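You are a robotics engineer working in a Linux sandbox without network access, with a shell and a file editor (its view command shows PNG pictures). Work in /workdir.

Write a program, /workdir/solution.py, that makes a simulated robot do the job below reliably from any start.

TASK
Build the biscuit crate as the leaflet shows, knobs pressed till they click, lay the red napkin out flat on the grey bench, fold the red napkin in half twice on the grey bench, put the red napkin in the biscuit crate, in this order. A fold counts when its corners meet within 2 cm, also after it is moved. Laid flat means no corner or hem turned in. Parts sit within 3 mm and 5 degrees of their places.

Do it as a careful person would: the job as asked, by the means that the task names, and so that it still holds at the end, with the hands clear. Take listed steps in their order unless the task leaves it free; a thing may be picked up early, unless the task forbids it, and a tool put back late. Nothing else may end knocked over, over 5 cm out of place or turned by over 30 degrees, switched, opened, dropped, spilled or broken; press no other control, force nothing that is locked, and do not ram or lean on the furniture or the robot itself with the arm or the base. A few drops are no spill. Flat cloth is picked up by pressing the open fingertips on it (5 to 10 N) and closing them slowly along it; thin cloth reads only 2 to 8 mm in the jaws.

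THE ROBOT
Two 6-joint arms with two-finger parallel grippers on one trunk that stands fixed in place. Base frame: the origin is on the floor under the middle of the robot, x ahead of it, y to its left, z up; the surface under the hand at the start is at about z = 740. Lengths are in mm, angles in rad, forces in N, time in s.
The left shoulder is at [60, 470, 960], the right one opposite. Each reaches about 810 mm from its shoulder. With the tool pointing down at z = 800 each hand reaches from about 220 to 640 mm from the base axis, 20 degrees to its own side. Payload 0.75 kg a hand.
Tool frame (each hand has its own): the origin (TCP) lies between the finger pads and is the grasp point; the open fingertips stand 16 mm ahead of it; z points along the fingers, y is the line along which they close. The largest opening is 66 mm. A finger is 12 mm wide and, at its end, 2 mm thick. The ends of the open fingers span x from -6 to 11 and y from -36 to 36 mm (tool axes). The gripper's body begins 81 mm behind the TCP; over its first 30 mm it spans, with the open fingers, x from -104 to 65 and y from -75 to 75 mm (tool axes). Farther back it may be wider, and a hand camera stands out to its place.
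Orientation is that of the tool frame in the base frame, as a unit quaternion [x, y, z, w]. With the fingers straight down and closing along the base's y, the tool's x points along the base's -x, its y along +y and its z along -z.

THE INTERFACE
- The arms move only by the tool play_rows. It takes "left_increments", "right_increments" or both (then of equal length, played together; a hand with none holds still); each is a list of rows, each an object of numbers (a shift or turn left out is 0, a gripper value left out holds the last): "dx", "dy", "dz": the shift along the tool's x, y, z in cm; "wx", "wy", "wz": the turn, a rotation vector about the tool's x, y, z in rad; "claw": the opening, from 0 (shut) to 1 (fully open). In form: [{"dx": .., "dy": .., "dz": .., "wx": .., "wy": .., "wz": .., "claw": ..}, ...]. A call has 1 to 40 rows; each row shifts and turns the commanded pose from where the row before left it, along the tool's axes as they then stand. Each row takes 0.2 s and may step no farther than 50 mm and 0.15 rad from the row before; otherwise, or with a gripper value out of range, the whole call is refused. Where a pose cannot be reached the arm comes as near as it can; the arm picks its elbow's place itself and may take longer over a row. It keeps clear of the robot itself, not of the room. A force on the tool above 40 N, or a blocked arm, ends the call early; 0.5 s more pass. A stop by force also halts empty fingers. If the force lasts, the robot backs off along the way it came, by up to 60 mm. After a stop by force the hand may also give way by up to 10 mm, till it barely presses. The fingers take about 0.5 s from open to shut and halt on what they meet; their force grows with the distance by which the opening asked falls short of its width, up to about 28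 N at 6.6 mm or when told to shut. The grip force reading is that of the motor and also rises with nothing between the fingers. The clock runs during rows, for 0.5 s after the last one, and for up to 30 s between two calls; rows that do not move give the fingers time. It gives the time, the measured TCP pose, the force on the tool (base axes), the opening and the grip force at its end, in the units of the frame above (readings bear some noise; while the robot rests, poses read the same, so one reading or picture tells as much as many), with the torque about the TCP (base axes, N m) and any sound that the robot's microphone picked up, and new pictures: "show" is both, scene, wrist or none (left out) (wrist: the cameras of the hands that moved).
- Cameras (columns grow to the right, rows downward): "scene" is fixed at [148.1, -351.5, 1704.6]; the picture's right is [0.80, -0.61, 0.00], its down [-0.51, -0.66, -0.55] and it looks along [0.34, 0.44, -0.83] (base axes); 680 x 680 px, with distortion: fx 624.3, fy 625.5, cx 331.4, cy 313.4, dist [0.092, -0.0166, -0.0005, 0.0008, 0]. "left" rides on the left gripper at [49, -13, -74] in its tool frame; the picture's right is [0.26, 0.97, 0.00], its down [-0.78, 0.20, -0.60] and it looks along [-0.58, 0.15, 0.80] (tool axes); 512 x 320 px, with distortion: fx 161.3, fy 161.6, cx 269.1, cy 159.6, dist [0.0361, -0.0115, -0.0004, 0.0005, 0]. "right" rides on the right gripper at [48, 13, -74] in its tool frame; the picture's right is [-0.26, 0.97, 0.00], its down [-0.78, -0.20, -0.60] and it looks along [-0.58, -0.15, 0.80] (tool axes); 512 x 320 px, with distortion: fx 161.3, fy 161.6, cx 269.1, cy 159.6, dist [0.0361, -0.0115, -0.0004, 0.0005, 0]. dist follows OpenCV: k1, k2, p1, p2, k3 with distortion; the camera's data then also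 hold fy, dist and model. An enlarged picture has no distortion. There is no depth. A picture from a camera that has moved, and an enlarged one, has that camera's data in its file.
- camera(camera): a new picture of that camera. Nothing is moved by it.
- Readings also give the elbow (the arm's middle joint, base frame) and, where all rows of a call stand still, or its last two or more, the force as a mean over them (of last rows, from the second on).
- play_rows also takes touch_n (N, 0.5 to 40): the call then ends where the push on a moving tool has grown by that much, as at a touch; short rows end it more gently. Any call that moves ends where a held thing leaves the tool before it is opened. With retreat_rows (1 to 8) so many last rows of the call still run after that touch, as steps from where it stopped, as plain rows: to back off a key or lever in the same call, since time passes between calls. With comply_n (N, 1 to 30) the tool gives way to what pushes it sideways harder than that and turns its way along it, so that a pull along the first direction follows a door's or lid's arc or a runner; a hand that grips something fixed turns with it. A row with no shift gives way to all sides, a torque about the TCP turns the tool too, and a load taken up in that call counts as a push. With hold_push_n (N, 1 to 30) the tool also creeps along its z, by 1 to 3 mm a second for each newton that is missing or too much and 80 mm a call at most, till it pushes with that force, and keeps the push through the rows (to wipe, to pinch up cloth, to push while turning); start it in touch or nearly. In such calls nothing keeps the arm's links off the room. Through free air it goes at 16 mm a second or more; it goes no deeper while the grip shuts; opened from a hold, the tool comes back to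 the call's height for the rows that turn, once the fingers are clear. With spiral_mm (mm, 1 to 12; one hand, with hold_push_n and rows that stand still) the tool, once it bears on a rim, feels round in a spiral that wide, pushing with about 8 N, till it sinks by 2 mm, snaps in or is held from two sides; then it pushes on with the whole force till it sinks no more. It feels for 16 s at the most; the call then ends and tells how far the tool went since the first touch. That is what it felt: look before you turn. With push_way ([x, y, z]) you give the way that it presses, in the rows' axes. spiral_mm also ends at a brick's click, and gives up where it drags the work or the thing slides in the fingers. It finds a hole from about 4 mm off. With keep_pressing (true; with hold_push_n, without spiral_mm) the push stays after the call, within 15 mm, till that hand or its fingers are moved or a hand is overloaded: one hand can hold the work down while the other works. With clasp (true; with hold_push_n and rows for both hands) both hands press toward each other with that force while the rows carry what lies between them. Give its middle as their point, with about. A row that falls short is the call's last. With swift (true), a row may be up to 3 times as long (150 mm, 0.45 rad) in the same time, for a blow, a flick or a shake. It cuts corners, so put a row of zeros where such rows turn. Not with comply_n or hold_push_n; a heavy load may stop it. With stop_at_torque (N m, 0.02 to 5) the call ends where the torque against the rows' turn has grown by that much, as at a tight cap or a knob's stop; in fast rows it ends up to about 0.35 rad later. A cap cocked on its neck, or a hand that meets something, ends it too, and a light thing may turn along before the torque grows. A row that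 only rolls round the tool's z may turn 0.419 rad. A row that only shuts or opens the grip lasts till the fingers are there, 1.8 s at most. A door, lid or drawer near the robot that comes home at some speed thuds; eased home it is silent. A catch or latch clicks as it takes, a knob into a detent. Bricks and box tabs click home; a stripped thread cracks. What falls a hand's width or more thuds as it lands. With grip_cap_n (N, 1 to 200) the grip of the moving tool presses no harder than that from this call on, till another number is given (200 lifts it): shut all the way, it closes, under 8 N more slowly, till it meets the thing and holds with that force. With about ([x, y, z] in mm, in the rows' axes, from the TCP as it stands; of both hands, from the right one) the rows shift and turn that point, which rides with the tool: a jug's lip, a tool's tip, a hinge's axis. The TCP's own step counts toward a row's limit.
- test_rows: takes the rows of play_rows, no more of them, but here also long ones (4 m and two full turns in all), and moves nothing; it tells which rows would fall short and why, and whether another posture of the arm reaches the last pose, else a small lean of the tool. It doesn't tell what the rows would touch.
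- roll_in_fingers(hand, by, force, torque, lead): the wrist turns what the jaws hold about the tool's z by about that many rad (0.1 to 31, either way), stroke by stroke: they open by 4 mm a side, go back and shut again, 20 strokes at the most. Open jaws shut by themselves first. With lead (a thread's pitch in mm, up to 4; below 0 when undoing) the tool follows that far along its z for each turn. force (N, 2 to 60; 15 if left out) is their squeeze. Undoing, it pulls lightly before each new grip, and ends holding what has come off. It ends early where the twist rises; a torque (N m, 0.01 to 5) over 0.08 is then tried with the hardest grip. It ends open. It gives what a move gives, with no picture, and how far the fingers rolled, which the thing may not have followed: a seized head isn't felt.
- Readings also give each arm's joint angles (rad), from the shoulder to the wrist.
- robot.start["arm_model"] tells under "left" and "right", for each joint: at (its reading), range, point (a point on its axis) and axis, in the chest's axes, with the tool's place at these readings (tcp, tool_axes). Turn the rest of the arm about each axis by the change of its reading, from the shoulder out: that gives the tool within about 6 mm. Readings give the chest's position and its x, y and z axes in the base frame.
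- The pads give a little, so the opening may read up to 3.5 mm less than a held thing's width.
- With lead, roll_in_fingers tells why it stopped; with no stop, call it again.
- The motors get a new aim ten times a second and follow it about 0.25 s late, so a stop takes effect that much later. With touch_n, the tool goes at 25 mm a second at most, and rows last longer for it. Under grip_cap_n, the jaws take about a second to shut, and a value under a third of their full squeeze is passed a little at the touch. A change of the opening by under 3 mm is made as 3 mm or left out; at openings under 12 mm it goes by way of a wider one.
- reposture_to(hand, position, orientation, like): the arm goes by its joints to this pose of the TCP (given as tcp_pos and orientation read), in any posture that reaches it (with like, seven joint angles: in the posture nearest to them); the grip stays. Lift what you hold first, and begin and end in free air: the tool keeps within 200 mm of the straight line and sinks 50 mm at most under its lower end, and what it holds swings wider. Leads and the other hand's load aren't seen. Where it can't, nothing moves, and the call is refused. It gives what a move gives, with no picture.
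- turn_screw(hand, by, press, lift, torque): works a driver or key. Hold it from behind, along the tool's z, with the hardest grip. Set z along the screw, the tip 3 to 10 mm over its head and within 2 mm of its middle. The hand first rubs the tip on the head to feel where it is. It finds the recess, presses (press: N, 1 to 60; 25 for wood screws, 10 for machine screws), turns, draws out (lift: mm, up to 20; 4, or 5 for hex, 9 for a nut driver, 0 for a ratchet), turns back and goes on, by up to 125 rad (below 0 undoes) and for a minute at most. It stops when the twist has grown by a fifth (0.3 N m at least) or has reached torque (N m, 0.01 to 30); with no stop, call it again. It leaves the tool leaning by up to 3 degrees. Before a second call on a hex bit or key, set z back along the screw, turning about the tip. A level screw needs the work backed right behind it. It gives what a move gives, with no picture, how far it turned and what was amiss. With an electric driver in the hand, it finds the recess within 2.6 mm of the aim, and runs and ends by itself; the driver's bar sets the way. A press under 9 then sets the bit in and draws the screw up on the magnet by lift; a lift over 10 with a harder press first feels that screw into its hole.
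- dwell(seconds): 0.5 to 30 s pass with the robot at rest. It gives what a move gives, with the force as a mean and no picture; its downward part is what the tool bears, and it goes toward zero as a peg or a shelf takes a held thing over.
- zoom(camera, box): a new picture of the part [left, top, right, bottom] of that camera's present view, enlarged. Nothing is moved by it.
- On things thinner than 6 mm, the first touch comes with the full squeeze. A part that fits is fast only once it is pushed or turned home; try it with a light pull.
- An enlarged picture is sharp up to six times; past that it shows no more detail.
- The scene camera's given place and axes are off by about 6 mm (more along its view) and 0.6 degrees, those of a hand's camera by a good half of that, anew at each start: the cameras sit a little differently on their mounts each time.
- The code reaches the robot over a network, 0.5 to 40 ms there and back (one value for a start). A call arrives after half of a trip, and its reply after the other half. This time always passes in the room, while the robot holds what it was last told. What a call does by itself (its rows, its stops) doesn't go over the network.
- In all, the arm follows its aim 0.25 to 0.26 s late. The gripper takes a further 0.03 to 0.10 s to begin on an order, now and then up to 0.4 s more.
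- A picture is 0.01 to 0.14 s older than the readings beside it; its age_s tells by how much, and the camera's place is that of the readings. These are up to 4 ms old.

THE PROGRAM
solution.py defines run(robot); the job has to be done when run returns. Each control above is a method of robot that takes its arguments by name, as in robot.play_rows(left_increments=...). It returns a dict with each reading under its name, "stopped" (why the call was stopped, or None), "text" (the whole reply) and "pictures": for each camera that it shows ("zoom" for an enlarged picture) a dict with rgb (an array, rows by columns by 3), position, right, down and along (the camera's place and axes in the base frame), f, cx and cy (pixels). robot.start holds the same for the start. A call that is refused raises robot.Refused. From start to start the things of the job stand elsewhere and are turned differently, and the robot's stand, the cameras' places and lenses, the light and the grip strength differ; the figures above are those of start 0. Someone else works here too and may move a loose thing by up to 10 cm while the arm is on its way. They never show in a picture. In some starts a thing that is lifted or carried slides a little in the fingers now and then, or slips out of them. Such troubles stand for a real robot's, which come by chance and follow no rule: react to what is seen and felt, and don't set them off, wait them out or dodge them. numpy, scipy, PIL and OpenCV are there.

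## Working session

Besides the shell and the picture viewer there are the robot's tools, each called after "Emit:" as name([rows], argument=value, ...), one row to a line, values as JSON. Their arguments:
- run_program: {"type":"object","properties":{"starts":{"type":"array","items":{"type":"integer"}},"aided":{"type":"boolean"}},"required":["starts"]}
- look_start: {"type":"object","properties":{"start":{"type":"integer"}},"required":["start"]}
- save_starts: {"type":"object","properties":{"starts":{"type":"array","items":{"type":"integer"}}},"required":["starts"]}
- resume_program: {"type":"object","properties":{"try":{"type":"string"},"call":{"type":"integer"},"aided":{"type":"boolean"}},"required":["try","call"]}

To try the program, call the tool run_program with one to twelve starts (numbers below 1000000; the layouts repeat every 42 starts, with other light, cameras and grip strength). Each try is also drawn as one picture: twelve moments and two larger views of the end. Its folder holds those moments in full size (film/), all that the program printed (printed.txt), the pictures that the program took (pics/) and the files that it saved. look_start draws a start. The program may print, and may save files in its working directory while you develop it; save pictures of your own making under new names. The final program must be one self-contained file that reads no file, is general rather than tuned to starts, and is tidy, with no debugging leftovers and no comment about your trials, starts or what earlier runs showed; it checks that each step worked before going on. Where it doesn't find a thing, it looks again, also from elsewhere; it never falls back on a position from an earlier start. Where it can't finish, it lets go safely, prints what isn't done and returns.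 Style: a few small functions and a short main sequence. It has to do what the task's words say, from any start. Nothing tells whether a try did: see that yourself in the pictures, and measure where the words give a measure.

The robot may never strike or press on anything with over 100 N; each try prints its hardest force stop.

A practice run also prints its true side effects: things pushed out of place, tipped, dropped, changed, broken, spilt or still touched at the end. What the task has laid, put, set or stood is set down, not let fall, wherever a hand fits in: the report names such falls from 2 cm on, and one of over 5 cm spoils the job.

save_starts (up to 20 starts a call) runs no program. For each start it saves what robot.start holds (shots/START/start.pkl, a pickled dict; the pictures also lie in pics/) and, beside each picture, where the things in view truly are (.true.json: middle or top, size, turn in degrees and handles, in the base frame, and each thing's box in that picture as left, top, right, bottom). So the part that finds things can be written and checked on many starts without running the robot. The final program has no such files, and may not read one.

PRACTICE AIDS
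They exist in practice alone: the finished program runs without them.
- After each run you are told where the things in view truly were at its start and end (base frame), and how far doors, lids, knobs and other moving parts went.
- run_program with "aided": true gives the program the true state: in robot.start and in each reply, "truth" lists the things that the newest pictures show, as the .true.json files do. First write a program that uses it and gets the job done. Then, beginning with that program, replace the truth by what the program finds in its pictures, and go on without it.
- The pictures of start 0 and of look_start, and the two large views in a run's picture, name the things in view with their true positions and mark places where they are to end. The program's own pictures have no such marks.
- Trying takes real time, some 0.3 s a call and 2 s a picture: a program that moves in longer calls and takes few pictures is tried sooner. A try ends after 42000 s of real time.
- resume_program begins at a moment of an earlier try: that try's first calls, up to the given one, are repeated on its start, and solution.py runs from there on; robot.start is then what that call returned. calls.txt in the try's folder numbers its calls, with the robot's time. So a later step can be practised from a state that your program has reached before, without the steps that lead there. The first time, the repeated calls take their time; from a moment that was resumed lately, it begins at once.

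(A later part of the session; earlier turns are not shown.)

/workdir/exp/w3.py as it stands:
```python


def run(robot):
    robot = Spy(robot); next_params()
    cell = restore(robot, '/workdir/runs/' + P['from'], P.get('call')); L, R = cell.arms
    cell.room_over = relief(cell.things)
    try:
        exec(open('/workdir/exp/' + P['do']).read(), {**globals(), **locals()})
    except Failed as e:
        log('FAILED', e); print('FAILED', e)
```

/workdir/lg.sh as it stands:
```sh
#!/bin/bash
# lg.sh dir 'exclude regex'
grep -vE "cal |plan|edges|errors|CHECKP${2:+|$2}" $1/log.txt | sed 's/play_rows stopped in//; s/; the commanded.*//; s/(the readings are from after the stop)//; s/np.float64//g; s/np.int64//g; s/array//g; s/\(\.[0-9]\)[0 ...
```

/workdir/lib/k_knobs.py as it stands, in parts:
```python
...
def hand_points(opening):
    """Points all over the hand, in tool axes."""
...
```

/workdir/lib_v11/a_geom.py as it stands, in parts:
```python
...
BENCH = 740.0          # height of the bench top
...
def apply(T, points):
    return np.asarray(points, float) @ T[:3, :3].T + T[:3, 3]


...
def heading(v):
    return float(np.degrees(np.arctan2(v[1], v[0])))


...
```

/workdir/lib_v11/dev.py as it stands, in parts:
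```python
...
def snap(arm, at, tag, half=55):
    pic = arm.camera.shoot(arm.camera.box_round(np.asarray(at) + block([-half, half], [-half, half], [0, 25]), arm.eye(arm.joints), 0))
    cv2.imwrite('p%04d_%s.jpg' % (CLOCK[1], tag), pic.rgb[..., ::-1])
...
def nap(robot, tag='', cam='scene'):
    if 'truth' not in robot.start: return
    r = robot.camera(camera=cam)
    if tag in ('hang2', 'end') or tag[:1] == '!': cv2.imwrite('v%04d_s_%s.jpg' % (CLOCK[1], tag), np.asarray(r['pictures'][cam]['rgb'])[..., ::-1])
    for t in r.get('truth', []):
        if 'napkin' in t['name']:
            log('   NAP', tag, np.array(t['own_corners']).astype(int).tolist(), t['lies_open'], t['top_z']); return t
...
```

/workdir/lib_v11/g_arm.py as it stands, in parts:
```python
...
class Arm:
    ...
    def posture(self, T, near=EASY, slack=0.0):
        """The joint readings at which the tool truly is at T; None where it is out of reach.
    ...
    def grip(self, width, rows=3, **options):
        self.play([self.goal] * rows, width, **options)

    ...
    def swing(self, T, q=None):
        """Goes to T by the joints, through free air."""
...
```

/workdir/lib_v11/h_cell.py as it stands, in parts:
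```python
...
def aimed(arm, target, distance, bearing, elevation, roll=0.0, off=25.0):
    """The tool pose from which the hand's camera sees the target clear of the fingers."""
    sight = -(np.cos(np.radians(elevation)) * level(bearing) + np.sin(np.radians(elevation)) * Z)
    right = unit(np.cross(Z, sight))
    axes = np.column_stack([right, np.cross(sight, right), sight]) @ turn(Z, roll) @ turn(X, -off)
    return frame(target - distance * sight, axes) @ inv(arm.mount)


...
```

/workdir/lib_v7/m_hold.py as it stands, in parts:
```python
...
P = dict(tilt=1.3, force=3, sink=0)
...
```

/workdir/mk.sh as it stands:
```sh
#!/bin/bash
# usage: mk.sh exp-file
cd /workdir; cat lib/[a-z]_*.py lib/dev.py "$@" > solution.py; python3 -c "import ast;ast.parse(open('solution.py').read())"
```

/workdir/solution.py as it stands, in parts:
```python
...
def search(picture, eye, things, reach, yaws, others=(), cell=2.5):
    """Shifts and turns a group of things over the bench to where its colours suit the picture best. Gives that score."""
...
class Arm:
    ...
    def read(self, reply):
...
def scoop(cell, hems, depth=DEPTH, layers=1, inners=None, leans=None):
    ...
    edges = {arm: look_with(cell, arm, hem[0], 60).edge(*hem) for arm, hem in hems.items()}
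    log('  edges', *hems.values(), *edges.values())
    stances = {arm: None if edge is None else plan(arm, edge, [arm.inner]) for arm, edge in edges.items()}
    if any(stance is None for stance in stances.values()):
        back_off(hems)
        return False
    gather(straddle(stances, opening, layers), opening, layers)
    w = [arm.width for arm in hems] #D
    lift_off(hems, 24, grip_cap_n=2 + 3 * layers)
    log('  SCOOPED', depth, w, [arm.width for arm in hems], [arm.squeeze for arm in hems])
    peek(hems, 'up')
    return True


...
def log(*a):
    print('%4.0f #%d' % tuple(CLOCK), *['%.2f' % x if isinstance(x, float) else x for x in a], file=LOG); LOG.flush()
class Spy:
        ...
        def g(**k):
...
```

View /workdir/tmp/m.jpg

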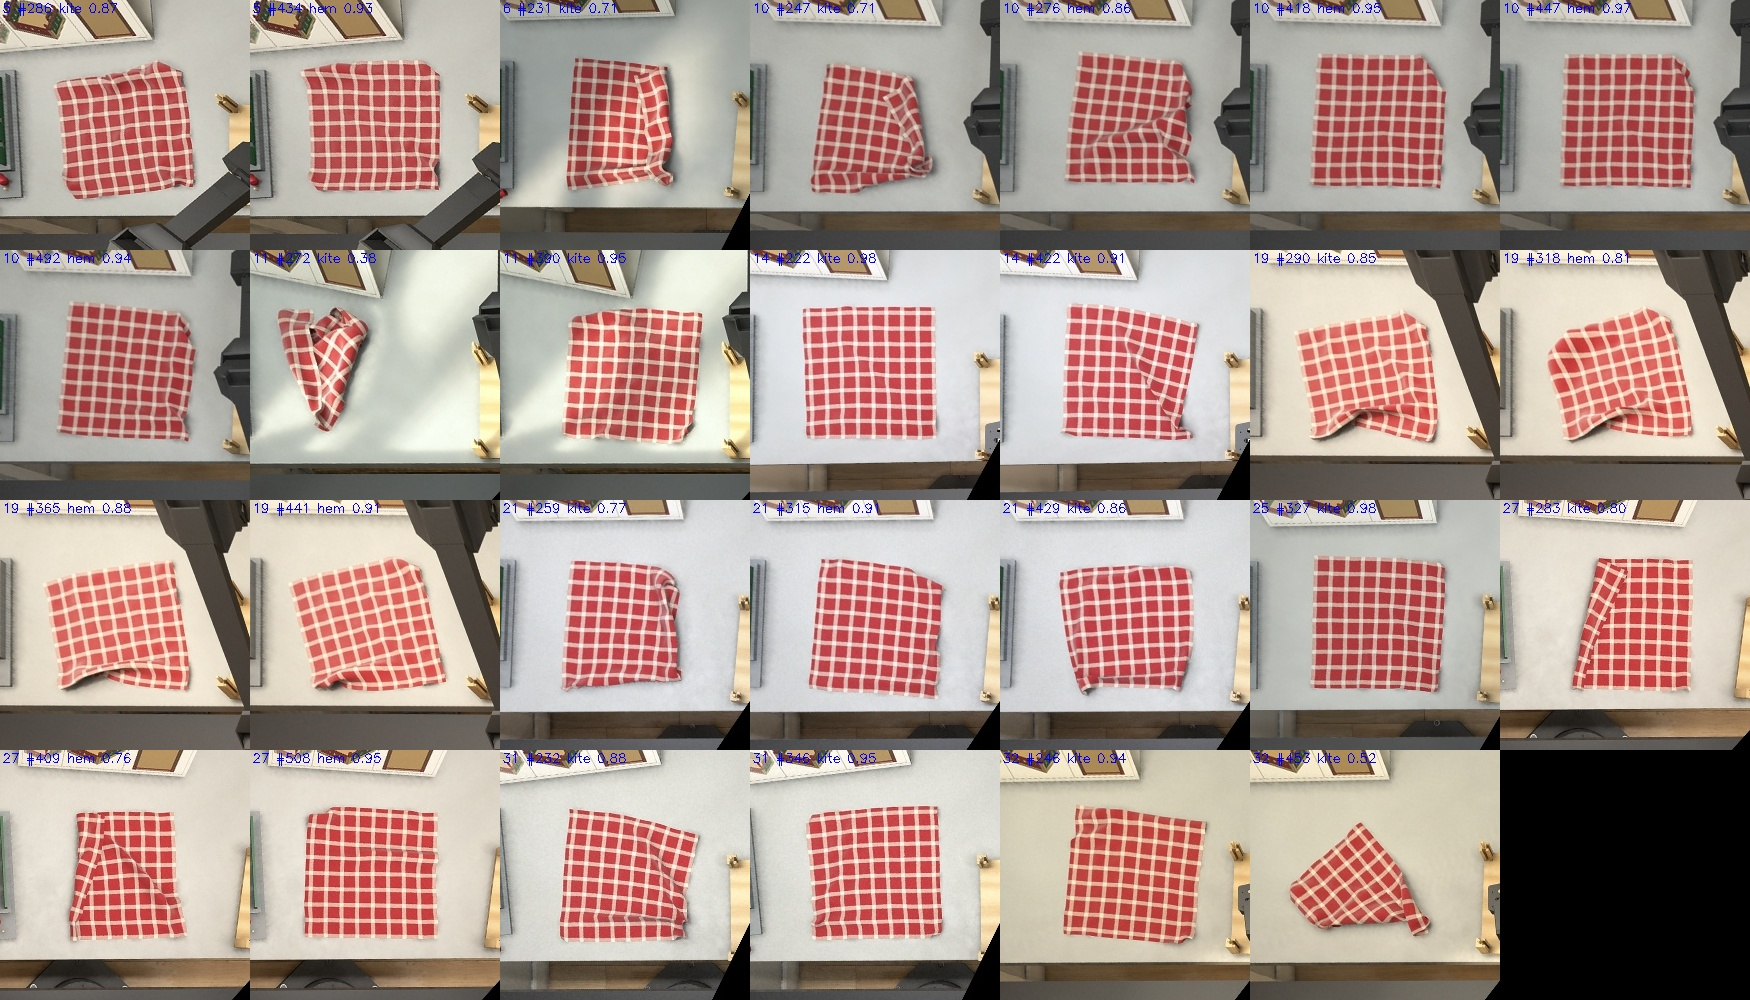

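```bash
cd /workdir && for s in 10 19; do echo == $s; ./lg.sh runs/097_start$s 'straddle|move|dragged|post|TRUTH|squares|tips|flat:|take best|CORNERS' | sed -n '/KITE/,$p' | grep -E "hang2|round|SCOOP|JAM|SMOOTH|STRETCH|lay out" | cut -c1-150; done; ls runs/097_start10 | grep hang2
```

```text
== 10
 249 #213   SCOOPED 30.00 [3.1] [2.0] [27.2]
 293 #234   SCOOPED 30.00 [2.0] [2.0] [1.1]
 293 #234 lay out [-95, 75]
 300 #237    NAP hang2 [[610, 132, 1079], [674, -133, 1062], [648, 3, 881], [688, 129, 822]] 0.16 1096.00
 321 #247    NAP round [[295, 153, 743], [385, -149, 753], [532, -23, 741], [606, 107, 758]] 0.71 783.00
 351 #263   SCOOPED 30.00 [2.0, 2.0] [2.0, 2.0] [2.0, 1.3]
 351 #263 lay out [-3, 97]
 360 #266    NAP hang2 [[626, -141, 1045], [615, -158, 826], [648, 105, 760], [628, 137, 1088]] 0.17 1091.00
 381 #276    NAP round [[314, -178, 742], [576, -124, 742], [649, 113, 741], [319, 144, 751]] 0.86 773.00
 381 #276 STRETCH [2, 1] 17.77
 407 #292    NAP round [[315, -178, 742], [584, -124, 744], [647, 124, 741], [317, 145, 751]] 0.88 767.00
 407 #292 STRETCH [2, 1] 11.74
 432 #308    NAP round [[315, -178, 743], [582, -131, 742], [648, 124, 741], [318, 145, 750]] 0.89 765.00
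 432 #308 SMOOTH [ 596.4 -167.9  741. ] [ 0.6 -0.8  0. ] 80.00
 461 #325    NAP round [[329, -195, 745], [603, -149, 741], [666, 89, 741], [341, 128, 750]] 0.89 758.00
 461 #325 STRETCH [2, 1] 42.46
 488 #341    NAP round [[349, -188, 744], [621, -112, 741], [666, 148, 741], [333, 135, 750]] 0.94 754.00
 488 #341 STRETCH [2, 1] -16.52
 515 #357    NAP round [[348, -187, 745], [628, -117, 741], [669, 139, 741], [336, 137, 750]] 0.95 753.00
 515 #357 SMOOTH [ 647.4 -161.8  741. ] [ 0.7 -0.7  0. ] 80.00
 544 #374    NAP round [[387, -217, 745], [655, -146, 741], [698, 99, 741], [369, 103, 750]] 0.91 754.00
 571 #390    NAP round [[294, -167, 749], [581, -118, 741], [637, 124, 741], [306, 159, 751]] 0.92 753.00
 600 #405   SCOOPED 30.00 [2.4, 3.7] [1.7, 2.0] [1.8, 1.6]
 600 #405 lay out [-9, -3]
 607 #408    NAP hang2 [[621, -165, 1076], [646, -133, 765], [639, 131, 750], [628, 153, 1084]] 0.14 1088.00
 628 #418    NAP round [[301, -167, 741], [594, -111, 741], [643, 140, 741], [309, 157, 749]] 0.95 754.00
 659 #434   SCOOPED 30.00 [3.4, 2.0] [1.7, 2.0] [2.9, 1.3]
 659 #434 lay out [-1, -3]
 666 #437    NAP hang2 [[622, -165, 1073], [656, -133, 766], [633, 137, 751], [625, 152, 1084]] 0.14 1090.00
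 687 #447    NAP round [[302, -169, 742], [603, -150, 741], [641, 149, 741], [308, 158, 745]] 0.97 754.00
 687 #447 SMOOTH [ 612.5 -164.9  741. ] [ 0.7 -0.7  0. ] 80.00
 716 #464    NAP round [[311, -169, 741], [566, -102, 741], [643, 133, 741], [310, 160, 746]] 0.83 763.00
 744 #479   SCOOPED 30.00 [2.0, 1.7] [2.0, 1.4] [1.7, 27.1]
 744 #479 lay out [-1, 95]
 751 #482    NAP hang2 [[609, -151, 1061], [635, -160, 832], [652, 115, 753], [632, 157, 1082]] 0.14 1096.00
 772 #492    NAP round [[294, -163, 741], [578, -156, 741], [648, 136, 741], [316, 165, 749]] 0.94 759.00
 772 #492 STRETCH [0, 1] -15.37
 797 #508    NAP round [[290, -164, 741], [595, -158, 741], [649, 139, 741], [316, 161, 749]] 0.97 752.00
 797 #508 SMOOTH [ 603.9 -172.4  741. ] [ 0.6 -0.8  0. ] 80.00
== 19
 270 #230   SCOOPED 30.00 [2.3] [2.3] [19.0]
 319 #252   JAM right 8.40
 324 #256   SCOOPED 30.00 [3.8] [1.9] [0.4]
 368 #277   SCOOPED 30.00 [2.3] [2.3] [0.4]
 368 #277 lay out [-75, 85]
 375 #280    NAP hang2 [[595, -143, 1088], [615, -101, 784], [588, 185, 869], [619, 135, 1095]] 0.19 1101.00
 397 #290    NAP round [[279, -153, 751], [564, -99, 741], [557, 201, 741], [307, 154, 745]] 0.85 775.00
 425 #305   SCOOPED 30.00 [4.9, 3.4] [2.3, 1.9] [2.2, 2.1]
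 425 #305 lay out [-76, -8]
 432 #308    NAP hang2 [[615, -168, 1073], [595, -68, 779], [543, 180, 872], [619, 139, 1086]] 0.16 1089.00
 453 #318    NAP round [[297, -174, 745], [574, -86, 741], [462, 113, 741], [319, 151, 743]] 0.81 770.00
 453 #318 STRETCH [2, 3] 42.81
 481 #334    NAP round [[297, -173, 745], [573, -86, 741], [473, 116, 741], [318, 149, 743]] 0.82 765.00
 507 #348   JAM left 8.40
 513 #352   SCOOPED 30.00 [8.0, 1.9] [1.9, 1.9] [1.5, 1.7]
 513 #352 lay out [-80, 90]
 520 #355    NAP hang2 [[593, -148, 1069], [609, -107, 832], [602, 179, 861], [603, 147, 1018]] 0.20 1094.00
 541 #365    NAP round [[284, -164, 744], [614, -125, 741], [552, 205, 741], [321, 152, 744]] 0.88 764.00
 541 #365 STRETCH [2, 3] 24.06
 568 #381    NAP round [[288, -151, 744], [617, -131, 741], [593, 204, 741], [356, 155, 741]] 0.91 767.00
 568 #381 STRETCH [2, 3] -7.84
 594 #397    NAP round [[293, -138, 744], [620, -134, 741], [618, 202, 741], [378, 150, 744]] 0.93 768.00
 594 #397 STRETCH [2, 3] -29.54
 622 #413    NAP round [[292, -138, 744], [622, -132, 741], [615, 202, 741], [364, 126, 746]] 0.93 765.00
 651 #428   SCOOPED 30.00 [3.0, 4.2] [1.9, 1.9] [0.9, 2.0]
 651 #428 lay out [-89, 7]
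 658 #431    NAP hang2 [[618, -169, 1080], [607, -95, 762], [565, 198, 853], [613, 123, 1016]] 0.19 1088.00
 679 #441    NAP round [[306, -184, 741], [573, -90, 741], [553, 216, 741], [323, 115, 741]] 0.91 764.00
 679 #441 STRETCH [2, 3] 25.08
 705 #457    NAP round [[311, -165, 741], [575, -88, 741], [588, 218, 741], [348, 123, 746]] 0.93 757.00
 705 #457 STRETCH [0, 1] 10.79
 733 #473    NAP round [[333, -172, 741], [598, -85, 741], [587, 222, 741], [350, 123, 743]] 0.94 757.00
 733 #473 STRETCH [2, 3] -4.30
 760 #489    NAP round [[336, -161, 741], [598, -85, 741], [609, 223, 741], [366, 129, 745]] 0.94 757.00
 760 #489 SMOOTH [324.6 150.6 741. ] [-0.8  0.6  0. ] 100.14
 790 #506    NAP round [[322, -141, 741], [597, -82, 741], [587, 225, 741], [361, 138, 741]] 0.89 759.00
 790 #506 STRETCH [2, 3] -10.15
v0237_s_hang2.jpg
v0266_s_hang2.jpg
v0408_s_hang2.jpg
v0437_s_hang2.jpg
v0482_s_hang2.jpg
```

```bash
cd /workdir && python3 - <<'EOF'
import cv2,glob,numpy as np
fs=sorted(glob.glob('runs/097_start10/v*hang2.jpg'))[1:]+sorted(glob.glob('runs/097_start19/v*hang2.jpg'))[:4]+sorted(glob.glob('runs/097_start27/v*hang2.jpg'))[:2]+sorted(glob.glob('runs/097_start5/v*hang2.jpg'))[:2]
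ims=[]
for f in fs:
    im=cv2.imread(f); hsv=cv2.cvtColor(im,cv2.COLOR_BGR2HSV); m=((hsv[...,0]<8)|(hsv[...,0]>170))&(hsv[...,1]>100)
    m=cv2.morphologyEx(m.astype(np.uint8),cv2.MORPH_CLOSE,np.ones((7,7))); n,lab,st,ce=cv2.connectedComponentsWithStats(m); k=1+np.argmax(st[1:,4]); x,y,w,h=st[k,:4]; cx,cy=x+w//2,y+h//2
    im=cv2.copyMakeBorder(im,150,150,150,150,0); c=im[cy+30:cy+270,cx+30:cx+270]
    c=cv2.resize(c,(420,420),interpolation=cv2.INTER_CUBIC); cv2.putText(c,f[9:-12],(2,12),0,0.5,(255,0,0),1); ims.append(c)
cv2.imwrite('tmp/m.jpg',np.vstack([np.hstack(ims[i:i+4]) for i in range(0,12,4)]))
EOF
```

```text
(no output)
```

View /workdir/tmp/m.jpg

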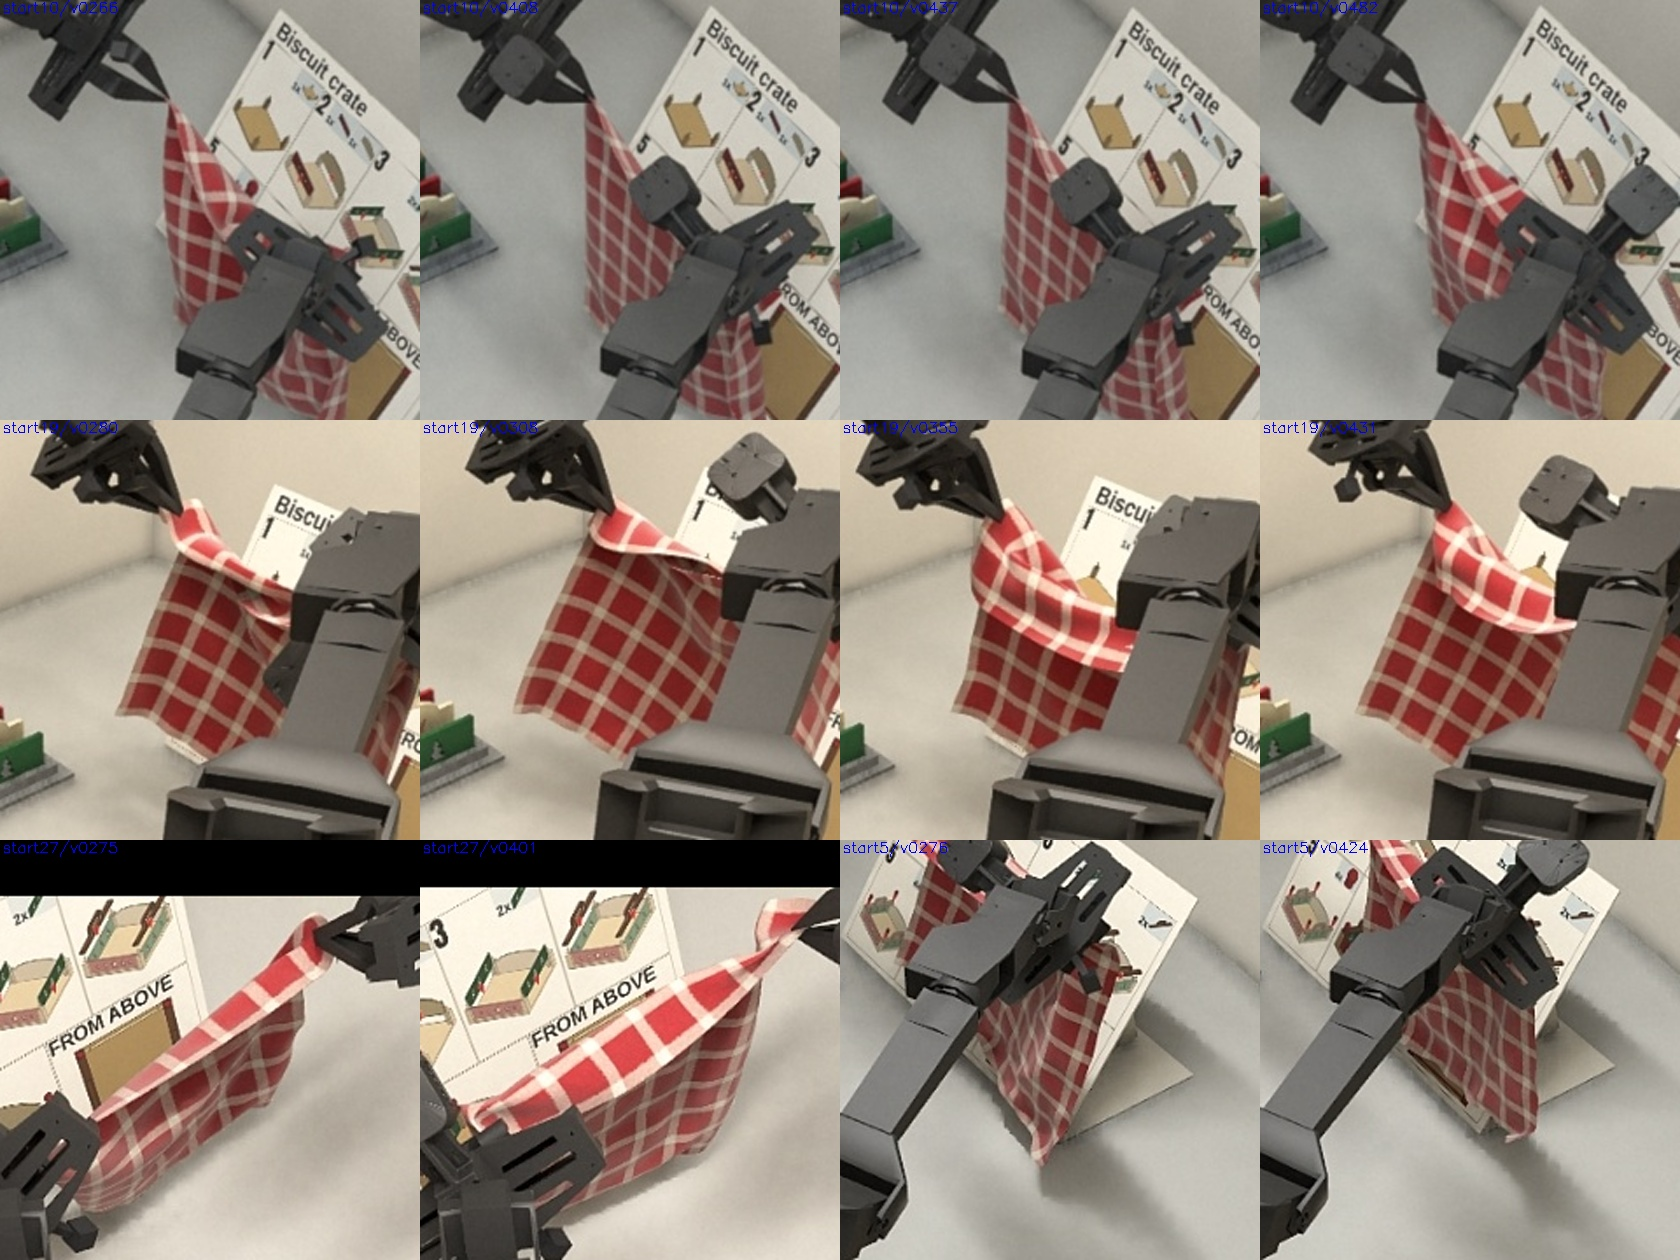

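```bash
cd /workdir && for s in 5 6 10 11 14 19 21 23 25 27 31 32; do echo -n "$s: "; ls -l --time-style=+%H:%M runs/097_start$s/ | awk 'NR>1{print $6}' | sort | uniq | tr '\n' ' '; echo; done; ls runs/097_start14 | grep -v "^[vhp]0"; head -5 runs/097_start14/calls.txt; cat runs/097_start14/calls.txt | awk '{print $2}' | sort | uniq -c | sort -rn | head
```

```text
5: 00:00 03:15 03:16 03:17 03:20 03:22 03:27 03:28 03:31 03:32 03:36 03:38 03:40 03:41 03:42 03:43 03:44 03:45 03:46 03:47 03:48 03:51 03:52 03:53 03:54 03:55 03:56 03:58 04:00 04:01 04:04 04:05 
6: 00:00 03:16 03:17 03:18 03:22 03:24 03:28 03:29 03:32 03:33 03:36 03:37 03:39 03:40 03:41 03:43 03:44 03:45 03:46 03:47 03:49 03:50 03:51 03:52 03:53 03:54 03:55 03:56 03:57 03:58 03:59 
10: 00:00 03:16 03:17 03:18 03:20 03:22 03:23 03:28 03:29 03:32 03:33 03:36 03:37 03:39 03:41 03:42 03:43 03:45 03:46 03:47 03:48 03:49 03:52 03:53 03:55 03:56 03:58 04:00 04:01 04:03 04:04 
11: 00:00 03:15 03:16 03:17 03:20 03:21 03:22 03:23 03:27 03:28 03:31 03:34 03:35 03:37 03:38 03:39 03:43 03:44 03:48 03:49 03:54 03:58 03:59 04:02 04:03 04:04 04:06 04:10 04:11 04:14 04:18 04:19 
14: 00:00 03:15 03:16 03:17 03:20 03:21 03:22 03:26 03:27 03:31 03:34 03:35 03:37 03:38 03:40 03:42 03:44 03:46 03:47 03:48 03:51 03:52 03:55 03:56 03:59 04:00 04:01 04:02 04:03 04:04 04:05 04:06 04:07 04:08 04:09 04:10 
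19: 00:00 03:15 03:16 03:17 03:20 03:21 03:22 03:23 03:28 03:33 03:38 03:42 03:43 03:44 03:46 03:47 03:49 03:52 03:53 03:54 03:55 03:56 03:58 03:59 04:01 04:02 04:03 04:04 04:05 
21: 00:00 03:16 03:17 03:18 03:20 03:23 03:27 03:31 03:34 03:35 03:37 03:38 03:41 03:42 03:43 03:45 03:47 03:51 03:52 03:56 03:57 04:01 04:02 04:03 04:04 04:05 04:06 04:07 04:08 
23: 00:00 03:15 03:16 03:17 03:20 03:21 
25: 00:00 03:16 03:17 03:18 03:21 03:22 03:23 03:28 03:29 03:35 03:41 03:45 03:50 03:54 03:57 04:00 04:01 04:03 04:04 04:06 04:08 04:10 04:11 
27: 00:00 03:15 03:16 03:17 03:20 03:22 03:27 03:28 03:32 03:33 03:37 03:40 03:43 03:45 03:46 03:47 03:48 03:49 03:50 03:52 03:53 03:55 03:57 03:58 03:59 04:01 04:02 04:03 04:06 04:08 04:09 04:10 
31: 00:00 03:16 03:17 03:18 03:21 03:22 03:23 03:28 03:29 03:32 03:33 03:36 03:37 03:38 03:39 03:41 03:42 03:45 03:46 03:50 03:51 03:54 03:55 03:56 03:57 03:58 04:03 04:09 04:10 04:14 04:15 04:18 04:21 04:22 04:25 04:26 04:29 04:30 
32: 00:00 03:16 03:17 03:18 03:20 03:22 03:26 03:27 03:30 03:31 03:33 03:35 03:36 03:37 03:38 03:39 03:40 03:41 03:42 03:44 03:48 03:49 03:54 03:55 03:59 04:00 04:02 04:03 04:08 04:13 04:17 04:18 04:20 04:21 04:22 
calls.txt
film
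film.png
flat222.pkl
flat279.pkl
flat436.pkl
flat493.pkl
flat550.pkl
log.txt
once304.pkl
pics
printed.txt
room152.pkl
solution.py
twice346.pkl
1 3.1 s reposture_to
2 4.8 s reposture_to
3 4.8 s zoom
4 5.4 s zoom
5 5.4 s zoom
      4 9.1
      4 743.8
      4 667.7
      4 37.8
      4 34.5
      4 31.9
      4 26.9
      4 20.7
      4 14.6
      4 11.6
```

```bash
cd /workdir && for s in 14 31; do echo == $s; ./lg.sh runs/097_start$s 'straddle|move|dragged|post|TRUTH|squares |tips|flat:|take best|CORNERS' | grep -E "PINCH|gaps|NEAT|RETRY|STOP|JAM" | cut -c1-150; done; grep NEAT runs/097_start{14,31}/log.txt; for s in 6 19 21; do grep RETRY runs/097_start$s/log.txt; done
```

```text
== 14
  69 #98    STOP  row 11 (right hand): the held thing left the tool
 122 #124    STOP  row 9 (right hand): the held thing left the tool
 174 #168    STOP  row 11 (right hand): the held thing left the tool
 225 #190    STOP  row 5 (left hand): the held thing left the tool
 291 #224       gaps laid1 [326, 468, 333, 324, 461, 331]
 308 #232    STOP  row 11 (left hand): the held thing left the tool
 311 #234   PINCHED [2.5, 2.9] [2.5, 2.9] [1.8, 0.1]
 311 #235       gaps pinched [287, 441, 334, 331, 439, 289]
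 318 #243       gaps laid1 [287, 441, 334, 331, 439, 289]
 318 #243 RETRY once the napkin is not neatly folded
 368 #281       gaps laid1 [325, 465, 333, 327, 463, 328]
 385 #289    STOP  row 9 (left hand): the held thing left the tool
 388 #291   PINCHED [2.5, 2.5] [2.5, 2.5] [1.3, 0.9]
 388 #292       gaps pinched [287, 438, 333, 330, 438, 286]
 394 #297       gaps hung [25, 329, 329, 328, 330, 21]
 401 #299       gaps down [2, 333, 334, 332, 333, 6]
 406 #304       gaps out [2, 333, 334, 332, 333, 6]
 410 #308       gaps laid2 [2, 333, 334, 332, 333, 6]
 437 #322       gaps laid2 [2, 332, 333, 331, 332, 5]
 453 #330    STOP  row 8 (right hand): the held thing left the tool
 454 #331    STOP  row 2 (left hand): the held thing left the tool
 458 #333   PINCHED [2.5, 2.9] [4.3, 2.9] [4.5, 0.6]
 458 #334       gaps pinched [12, 299, 289, 308, 298, 13]
 464 #339       gaps hung [91, 76, 21, 33, 91, 70]
 471 #341       gaps down [107, 76, 12, 38, 96, 64]
 475 #346       gaps out [107, 76, 12, 37, 96, 64]
 480 #350       gaps laid4 [107, 76, 12, 37, 96, 64]
 480 #350 RETRY once the napkin is not neatly folded
 511 #369    STOP  row 3 (right hand): the held thing left the tool
 556 #389    STOP  row 3 (left hand): the held thing left the tool
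 599 #409    STOP  row 11 (left hand): the held thing left the tool
 646 #438       gaps laid1 [322, 467, 324, 325, 450, 326]
 665 #446    STOP  row 9 (left hand): the held thing left the tool
 668 #448   PINCHED [3.2, 2.9] [3.2, 2.9] [0.1, 1.7]
 668 #449       gaps pinched [332, 443, 286, 286, 430, 330]
 674 #457       gaps laid1 [331, 443, 287, 287, 430, 330]
 674 #457 RETRY once the napkin is not neatly folded
 724 #495       gaps laid1 [326, 467, 326, 328, 456, 326]
 741 #503    STOP  row 11 (right hand): the held thing left the tool
 744 #505   PINCHED [2.9, 2.5] [2.9, 2.5] [0.0, 1.0]
 744 #506       gaps pinched [329, 440, 288, 283, 430, 328]
 751 #514       gaps laid1 [329, 440, 288, 283, 430, 328]
 751 #514 RETRY once the napkin is not neatly folded
 801 #552       gaps laid1 [326, 466, 327, 324, 454, 326]
 818 #560    STOP  row 9 (left hand): the held thing left the tool
 821 #562   PINCHED [2.9, 2.9] [3.2, 2.5] [0.1, 1.1]
 821 #563       gaps pinched [330, 442, 287, 286, 430, 329]
 828 #571       gaps laid1 [330, 441, 288, 285, 431, 329]
 828 #571 RETRY once the napkin is not neatly folded
== 31
 131 #131    STOP  row 4 (right hand): the held thing left the tool
 185 #177    STOP  row 8 (right hand): the held thing left the tool
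 186 #178    STOP  row 3 (right hand): the held thing left the tool
 236 #199    STOP  row 11 (left hand): the held thing left the tool
 328 #248       gaps laid1 [331, 461, 324, 323, 452, 314]
 346 #256    STOP  row 9 (right hand): the held thing left the tool
 349 #258   PINCHED [3.2, 2.4] [1.6, 2.4] [33.0, 1.4]
 349 #259       gaps pinched [333, 439, 281, 282, 426, 325]
 355 #264       gaps hung [253, 294, 255, 45, 296, 305]
 363 #266       gaps down [316, 352, 255, 40, 224, 242]
 367 #271       gaps out [316, 352, 255, 40, 223, 241]
 371 #275       gaps laid2 [316, 352, 255, 40, 223, 241]
 371 #275 RETRY once the napkin is not neatly folded
 398 #291    STOP  row 11 (right hand): the held thing left the tool
 444 #312    STOP  row 11 (left hand): the held thing left the tool
 489 #333    STOP  row 11 (left hand): the held thing left the tool
 515 #348       gaps laid1 [318, 458, 327, 295, 430, 317]
 534 #356    STOP  row 9 (left hand): the held thing left the tool
 537 #358   PINCHED [2.8, 2.4] [2.4, 2.4] [0.8, 1.1]
 537 #359       gaps pinched [318, 435, 286, 249, 399, 323]
 543 #364       gaps hung [315, 315, 4, 50, 314, 315]
 550 #366       gaps down [318, 321, 18, 42, 316, 322]
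 555 #371       gaps out [318, 321, 18, 42, 316, 322]
 559 #375       gaps laid2 [318, 321, 18, 42, 316, 322]
 559 #375 RETRY once the napkin is not neatly folded
 594 #393    STOP  row 29 (left hand): the held thing left the tool
 599 #396    STOP  row 7 (left hand): the held thing left the tool
 632 #411   JAM right 8.00
 636 #414    STOP  row 4 (right hand): the held thing left the tool
 689 #438    STOP  row 3 (left hand): the held thing left the tool
 805 #491    STOP  row 8 (left hand): the held thing left the tool
 852 #512    STOP  row 11 (right hand): the held thing left the tool
 898 #533    STOP  row 11 (right hand): the held thing left the tool
 920 #542 RETRY once the napkin is not laid flat
runs/097_start14/log.txt: 410 #308 NEAT 2 [ 6.9  8.9 10.2 12.2] squares 32 regular 32 [3.4 3.4 4.  4.  4.2 4.2]
runs/097_start14/log.txt: 437 #322 NEAT 2 [ 5.9  9.9 10.2 11.2] squares 32 regular 32 [4.  4.1 4.2 4.3 4.9 6.7]
runs/097_start14/log.txt: 480 #350 NEAT 4 [ 1.5  4.8 18.1 51. ] squares 19 regular 17 [ 4.4  5.7  7.3  8.5 10.3 14. ]
runs/097_start31/log.txt: 371 #275 NEAT 2 [17.7 43.3  0.2 24.1] squares 31 regular 18 [16.  17.5 18.2 18.2 18.8 20.1]
runs/097_start31/log.txt: 559 #375 NEAT 2 [3.8 4.8 7.3 7.3] squares 33 regular 29 [ 6.5  6.7  9.3  9.3 10.7 11. ]
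 336 #253 RETRY once the right arm finds no way to [332. -99. 855.]
 432 #319 RETRY once the right arm finds no way to [ 341. -113.  855.]
 638 #449 RETRY once the right arm finds no way to [ 317. -124.  855.]
 801 #549 RETRY once the napkin is not laid flat
 142 #148 RETRY make_room the crate is not to be seen
 809 #516 RETRY once the napkin is not laid flat
 710 #465 RETRY once the left arm finds no way to [343.  85. 855.]
 773 #511 RETRY once the left arm finds no way to [348. 100. 855.]
 802 #531 RETRY once the napkin is not laid flat
```

```bash
cd /workdir && python3 - <<'EOF'
import glob,re,collections
R=collections.defaultdict(list)
for f in sorted(glob.glob('runs/*/log.txt')):
    run=f.split('/')[1][:3]
    try: src=open(f.replace('log.txt','solution.py')).read()
    except: src=''
    cap='grip_cap_n=2 + 3' in src
    for l in open(f):
        m=re.search(r'(SCOOPED|PINCHED).*?\[(.*?)\] \[(.*?)\] \[(.*?)\]',l)
        if m:
            for t in zip(*[[float(x) for x in g.split(',')] for g in m.groups()[1:]]): R[run,cap].append(t)
for k,v in R.items():
    print(k,len(v),'high',[t for t in v if t[2]>9][:12])
EOF
grep -h SCOOPED runs/097_start14/log.txt; grep -l "jaws" runs/*/log.txt | tr '\n' ' '
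```

```text
('083', False) 2 high [(37.5, 34.5, 24.0)]
('084', False) 3 high []
('085', False) 20 high [(2.1, 2.1, 20.0), (2.9, 1.9, 25.7), (2.7, 1.7, 26.2), (11.8, 12.0, 25.1), (2.3, 2.1, 26.3), (5.0, 1.9, 25.9)]
('086', False) 40 high []
('087', True) 106 high [(5.5, 1.9, 25.2), (4.8, 1.0, 26.6), (4.6, 1.7, 33.1), (3.8, 2.1, 33.1), (3.0, 2.3, 25.8), (2.7, 1.5, 25.9), (2.3, 2.3, 29.3), (3.4, 1.8, 31.3), (2.1, 2.1, 31.4), (2.6, 2.3, 13.8), (2.2, 2.2, 14.1), (1.9, 1.3, 23.8)]
('088', True) 2 high []
('089', True) 2 high []
('091', True) 3 high [(7.3, 3.0, 23.7)]
('093', True) 185 high [(1.6, 1.6, 28.7), (2.3, 2.3, 24.1), (3.1, 2.7, 18.7), (7.4, 2.3, 28.6), (2.0, 2.0, 29.6), (5.9, 2.3, 21.8), (5.9, 1.8, 33.4), (4.2, 1.8, 33.3), (2.1, 2.1, 32.8), (2.4, 2.4, 27.1), (2.1, 2.1, 32.6), (2.2, 1.8, 26.5)]
('096', True) 13 high [(2.6, 2.6, 14.1), (2.6, 2.3, 25.0), (2.6, 2.5, 13.3)]
('097', True) 139 high [(3.1, 2.0, 27.2), (1.7, 1.4, 27.1), (4.3, 1.6, 29.0), (3.1, 2.0, 28.6), (3.6, 1.8, 32.5), (2.3, 2.3, 19.0), (2.3, 2.1, 21.4), (2.1, 2.1, 19.8), (2.0, 2.0, 27.2), (4.0, 1.8, 27.3), (2.4, 2.4, 33.4), (3.2, 1.6, 33.0)]
  72 #100   SCOOPED 30.00 [2.5] [2.5] [1.4]
 177 #170   SCOOPED 30.00 [1.8] [1.8] [2.1]
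 226 #191   SCOOPED 30.00 [3.6] [1.8] [32.5]
 267 #211   SCOOPED 30.00 [2.9] [2.2] [3.1]
 513 #370   SCOOPED 30.00 [2.5] [2.2] [0.9]
 558 #390   SCOOPED 30.00 [2.5] [2.2] [1.0]
 602 #411   SCOOPED 30.00 [1.8] [1.8] [2.5]
runs/088_start3/log.txt runs/089_start3/log.txt 
```

```bash
cd /workdir && d=$(ls -d runs/086_start* | head -1); grep -n "^def gather" -A24 $d/solution.py; grep -n "^def scoop" -A32 $d/solution.py | tail -12; grep -n "^GRIPS" $d/solution.py; grep -h SCOOPED runs/086*/log.txt | cut -c1-80 | awk '{printf "%s; ", substr($0,index($0,"["))}'; echo; grep -E "jaws|STOP|SCOOP" runs/089_start3/log.txt | tail -40 | cut -c1-150
```

```text
1651:def gather(rises, opening, layers):
1652-    """Shuts each hand, keeping the inner finger on the cloth and the outer one, which goes most of the way, on the bench."""
1653-    grip, starts = GRIPS[layers], {arm: (tilted(arm, stance_of(arm), -rise / opening), arm.trim) for arm, rise in rises.items()}
1654-    pose = lambda arm, w: posed(moved(tilted(arm, starts[arm][0], rises[arm] / max(w, 0.55 * opening)),
1655-                                      (opening - w) / 4 * arm.inner * level(starts[arm][0][5] + 90)))
1656-    for _ in range(4):
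1657-        widths = np.r_[np.arange(max(arm.width for arm in rises) - 4, 12, -4), grip, grip, grip]
1658-        for arm in rises:
1659-            arm.trim = starts[arm][1]
1660-        if play({arm: [pose(arm, w) for w in widths] for arm in rises}, widths, False, grip_cap_n=2.5 * layers + 1.5):
1661-            break
1662-        if "force" in arm.stopped:
1663-            play({arm: [arm.goal] * 4 for arm in rises}, grip, False)
1664-            break
1665-    for arm in rises:
1666-        for wider in (5, 8, 12):         # a fold that stands across the jaws tips over when it is let loose
1667-            if arm.width > grip + 3:
1668-                log('  JAM', arm.side, arm.width)
1669-                arm.grip(arm.width + wider, lead=False)
1670-                any(arm.play([arm.goal] * 4, grip, False) for _ in range(2))
1671-
1672-
1673-def scoop(cell, hems, depth=DEPTH, layers=1, inners=None, leans=None):
1674-    """Takes the napkin by a place on its edge for each hand (given with the heading into the cloth): one finger pins it,
1675-    the other slides in over the bench and pushes the edge up against the first. False if an edge is not there."""
1694-    if any(stance is None for stance in stances.values()):
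1695-        back_off(hems)
1696-        return False
1697-    gather(straddle(stances, opening, layers), opening, layers)
1698-    w = [arm.width for arm in hems]
1699-    lift_off(hems, 24)
1700-    log('  SCOOPED', depth, w, [arm.width for arm in hems], [arm.squeeze for arm in hems]); peek(hems, 'up')
1701-    return True
1702-
1703-
1704-def let_go(*arms):
1705-    """Opens the hands just over the bench, so that what they hold springs out flat."""
1507:GRIPS = {1: 2.0, 2: 3.0, 4: 3.0}         # the opening that holds so many layers without creasing them
[49.6] [30.2] [0.0]; [49.4] [25.2] [0.2]; [51.0] [34.2] [0.0]; [54.0] [31.9] [0.0]; [52.3] [33.2] [0.0]; [52.5] [35.5] [0.0]; [54.4] [32.2] [0.0]; [37.6] [17.6] [0.0]; [39.1] [18.2] [0.0]; [31.9] [2.0] [1.0]; [29.7] [9.4] [0.1]; [2.0] [2.0] [0.0]; [39.6] [19.8] [0.1]; [50.0] [30.2] [0.1]; [32.0] [13.3] [2.9]; [28.1] [7.6] [0.0]; [27.7] [1.8] [1.0]; [2.5] [1.9] [1.9]; [13.3] [1.9] [1.2]; [54.0] [22.7] [0.1]; [2.1] [1.8] [0.0]; [1.8] [2.1] [0.2]; [51.5] [32.5] [0.0]; [41.3] [16.9] [0.1]; [2.1] [2.1] [0.2]; [49.7] [32.5] [0.0]; [1.8] [2.1] [0.0]; [53.4] [24.4] [0.1]; [48.9] [32.5] [0.2]; [50.7] [34.5] [0.1]; [52.9] [27.1] [0.0]; [39.1] [20.8] [0.1]; [48.3] [26.6] [0.0]; [54.0] [29.5] [0.0]; [51.8] [31.8] [0.1]; [32.1] [1.9] [1.3]; [2.0] [2.0] [0.0]; [1.7] [2.0] [0.0]; [2.0] [2.0] [0.1]; [2.0] [1.7] [1.6]; 
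 724 #423       jaws reposture_to {} [] 0.00 19.20 | 0.00 19.30
 726 #424       jaws reposture_to {} [] 0.00 18.50 | 0.00 18.80
 728 #425       jaws play_rows {} [[66.0, 66.0], [66.0, 66.0]] 65.70 0.10 | 66.00 0.10
 730 #428       jaws play_rows {} [[46.0, 46.0], [46.0, 46.0]] 45.80 0.00 | 46.00 0.10
 731 #429       jaws dwell {} [] 45.80 0.00 | 46.00 0.10
 732 #430       jaws dwell {} [] 45.80 0.00 | 46.00 0.10
 734 #431       jaws play_rows {} [[], []] 46.00 1.00 | 46.00 0.50
 737 #432       jaws play_rows {} [[], []] 45.40 0.00 | 45.80 0.10
 741 #433       jaws play_rows {} [[], []] 45.80 0.10 | 46.00 0.10
 742 #434       jaws play_rows {} [[], []] 45.40 0.10 | 45.90 0.00
 745 #435       jaws play_rows {'grip_cap_n': 200} [[2.0, 2.0], [2.0, 2.0]] 14.40 0.00 | 14.20 0.90
 745 #435    STOP play_rows stopped in row 8 (left hand): the held thing left the tool; the commanded pose is now the measured one
 746 #436       jaws play_rows {'grip_cap_n': 200} [[2.0, 2.0], [2.0, 2.0]] 8.80 9.80 | 2.10 1.30
 748 #437       jaws play_rows {} [[13.8, 13.8]] 13.20 0.20 | 2.10 1.30
 749 #438       jaws play_rows {} [[2.0, 2.0]] 8.10 13.40 | 2.10 1.50
 750 #439       jaws play_rows {} [[16.1, 16.1]] 15.80 0.10 | 2.10 1.30
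 756 #440       jaws play_rows {} [[2.0, 2.0]] 8.50 7.10 | 2.10 1.40
 758 #441       jaws play_rows {} [[20.5, 20.5]] 20.10 0.00 | 2.10 1.30
 764 #442       jaws play_rows {} [[2.0, 2.0]] 8.40 11.40 | 2.10 1.10
 766 #443       jaws play_rows {'grip_cap_n': 5} [[], []] 1.80 24.00 | 1.90 1.10
 766 #443    STOP play_rows stopped in row 5 (left hand): the held thing left the tool; the commanded pose is now the measured one
 767 #444       jaws play_rows {'grip_cap_n': 5} [[], []] 2.10 1.10 | 1.90 1.30
 767 #444   SCOOPED 30.00 [8.4, 2.1] [2.1, 1.9] [1.1, 1.3]
```

```bash
cd /workdir && ls runs/097_start10/*.pkl | grep -v "/v0"; sed -n 412,420p runs/097_start10/calls.txt; cat > exp/d_close.py <<'EOF'
def closeup(arm, at, tag, views=((0, 80), (0, 35), (70, 35)), half=55):
    at = np.r_[at[:2], BENCH + 3]
    for turned, elev in views:
        T = aimed(arm, at, 190, heading(arm.shoulder - at) + turned, elev)
        if arm.posture(T) is None or apply(T, hand_points(66))[:, 2].min() < BENCH + 20: log('no view', turned, elev); continue
        arm.swing(T); arm.grip(66, 1); snap(arm, at, tag, half)
globals()['closeup'] = closeup
t = nap(robot, 'start'); C = np.array(t['own_corners'])
for i in P.get('corners', [1]):
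    closeup(R if C[i][1] < 0 else L, C[i], 'c%d' % i, ((0, 85), (0, 45), (-60, 45), (60, 45)))
EOF
echo '[{"from":"097_start10/room166.pkl","call":418,"do":"d_close.py","corners":[1,3]}]' > tmp/params.json; ./mk.sh exp/w3.py
```

```text
runs/097_start10/room172.pkl
412 619.8 s play_rows
413 621.6 s reposture_to
414 623.4 s reposture_to
415 625.6 s reposture_to
416 625.6 s zoom
417 628.0 s reposture_to
418 628.0 s camera
419 633.9 s reposture_to
420 635.6 s reposture_to
```

```bash
cd /workdir && echo '[{"from":"097_start10/room172.pkl","call":418,"do":"d_close.py","corners":[1,3]}]' > tmp/params.json
```

```text
(no output)
```

Emit:
resume_program(try="097_start10", call=418, aided=true)

```text
start 10: the program ran to its end; ended at 652 s after 23 calls; force stops 0; side effects: none; picture: runs/098_start10/film.png
truly, at the start (base frame, mm): crate base middle [442.0, 86.0, 779.0], turned -74.0 degrees; green fir side middle [481.0, 398.0, 773.0], turned -1.0 degrees; red star side middle [480.0, 363.0, 773.0], turned -1.0 degrees; cream arched side middle [479.0, 328.0, 784.0], turned -1.0 degrees; green fir side middle [479.0, 293.0, 773.0], turned -1.0 degrees; handle rail middle [483.0, 479.0, 781.0], turned -1.0 degrees; handle rail middle [482.0, 436.0, 781.0], turned -1.0 degrees; red corner knob middle [317.0, 466.0, 762.0], turned -91.0 degrees; red corner knob middle [311.0, 435.0, 759.0], turned 64.0 degrees; red corner knob middle [334.0, 359.0, 759.0], turned -72.0 degrees; red corner knob middle [289.0, 521.0, 751.0], turned 74.0 degrees; red napkin middle [438.0, -242.0, 757.0], its own corners [[389.0, -267.0, 741.0], [367.0, -227.0, 793.0], [409.0, -139.0, 741.0], [535.0, -332.0, 741.0]], 29% lying open; grey bench top [645.0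, 30.0, 740.0], turned 90.0 degrees; biscuit crate top [442.0, 86.0, 749.0], turned -74.0 degrees; crate parts board middle [456.0, 383.0, 750.0], turned -91.0 degrees
truly, at the end (base frame, mm): crate base middle [382.0, -407.0, 779.0], turned -93.0 degrees; green fir side middle [481.0, 398.0, 773.0], turned -1.0 degrees; red star side middle [480.0, 363.0, 773.0], turned -1.0 degrees; cream arched side middle [479.0, 328.0, 784.0], turned -1.0 degrees; green fir side middle [479.0, 293.0, 773.0], turned -1.0 degrees; handle rail middle [483.0, 479.0, 781.0], turned -1.0 degrees; handle rail middle [482.0, 436.0, 781.0], turned -1.0 degrees; red corner knob middle [317.0, 466.0, 762.0], turned -91.0 degrees; red corner knob middle [311.0, 435.0, 759.0], turned 64.0 degrees; red corner knob middle [334.0, 359.0, 759.0], turned -72.0 degrees; red corner knob middle [289.0, 521.0, 751.0], turned 74.0 degrees; red napkin middle [472.0, -14.0, 741.0], its own corners [[301.0, -167.0, 741.0], [594.0, -111.0, 741.0], [643.0, 140.0, 741.0], [309.0, 157.0, 749.0]], 95% lying open; grey bench top [645.0, 30.0, 740.0], turned 90.0 degrees; biscuit crate top [382.0, -407.0, 749.0], turned -93.0 degrees; biscuit crate leaflet middle [812.0, 34.0, 873.0], turned -92.0 degrees; crate parts board middle [456.0, 383.0, 750.0], turned -91.0 degrees
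```

```bash
cd /workdir; cat runs/098_start10/log.txt | cut -c1-150; ls runs/098_start10/p*.jpg; cat show.py; python3 - <<'EOF'
import cv2,glob,numpy as np
ims=[cv2.resize(cv2.imread(f),(440,300)) for f in sorted(glob.glob('runs/098_start10/p0*.jpg'))]
while len(ims)%4: ims.append(0*ims[0])
cv2.imwrite('tmp/m.jpg',np.vstack([np.hstack(ims[i:i+4]) for i in range(0,len(ims),4)]))
EOF
```

```text
   0 #0 PARAMS {'from': '097_start10/room172.pkl', 'call': 418, 'do': 'd_close.py', 'corners': [1, 3]}
 630 #419    TRUTH red corner knob [317. 466. 762.]
 630 #419    TRUTH red corner knob [311. 435. 759.]
 630 #419    TRUTH red corner knob [334. 359. 759.]
 630 #419    TRUTH red corner knob [289. 521. 751.]
 630 #419    TRUTH crate parts board [456. 383. 750.]
 630 #419    TRUTH cream arched side [479. 328. 784.]
 630 #419    TRUTH crate base [ 382. -407.  779.]
 630 #419    TRUTH handle rail [483. 479. 781.]
 630 #419    TRUTH handle rail [482. 436. 781.]
 630 #419    TRUTH green fir side [481. 398. 773.]
 630 #419    TRUTH green fir side [479. 293. 773.]
 630 #419    TRUTH red star side [480. 363. 773.]
 630 #420    NAP start [[301, -167, 741], [594, -111, 741], [643, 140, 741], [309, 157, 749]] 0.95 754.00
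 630 #420 no view 0 85
runs/098_start10/p0423_c1.jpg
runs/098_start10/p0426_c1.jpg
runs/098_start10/p0429_c1.jpg
runs/098_start10/p0432_c3.jpg
runs/098_start10/p0435_c3.jpg
runs/098_start10/p0438_c3.jpg
runs/098_start10/p0441_c3.jpg
import sys, glob
from PIL import Image, ImageDraw
# show.py width file... : packs pictures in rows, scaled to a height
H=int(sys.argv[1]); W=1400
ims=[]
for f in sys.argv[2:]:
    i=Image.open(f).convert('RGB')
    if '_s_' in f: i=i.crop((130,130,600,600))
    k=min(H/i.height, W/i.width); i=i.resize((int(i.width*k),int(i.height*k)),Image.LANCZOS)
    ImageDraw.Draw(i).text((3,3),'/'.join(f.split('/')[-2:])[4:-4],fill=(0,0,255)); ims.append(i)
x=y=0; pos=[]
for i in ims:
    if x+i.width>W: x=0;y+=H
    pos.append((x,y)); x+=i.width
M=Image.new('RGB',(max(p[0]+i.width for p,i in zip(pos,ims)),y+H))
for p,i in zip(pos,ims): M.paste(i,p)
M.save('/workdir/tmp/m.jpg',quality=88); print(M.size)
```

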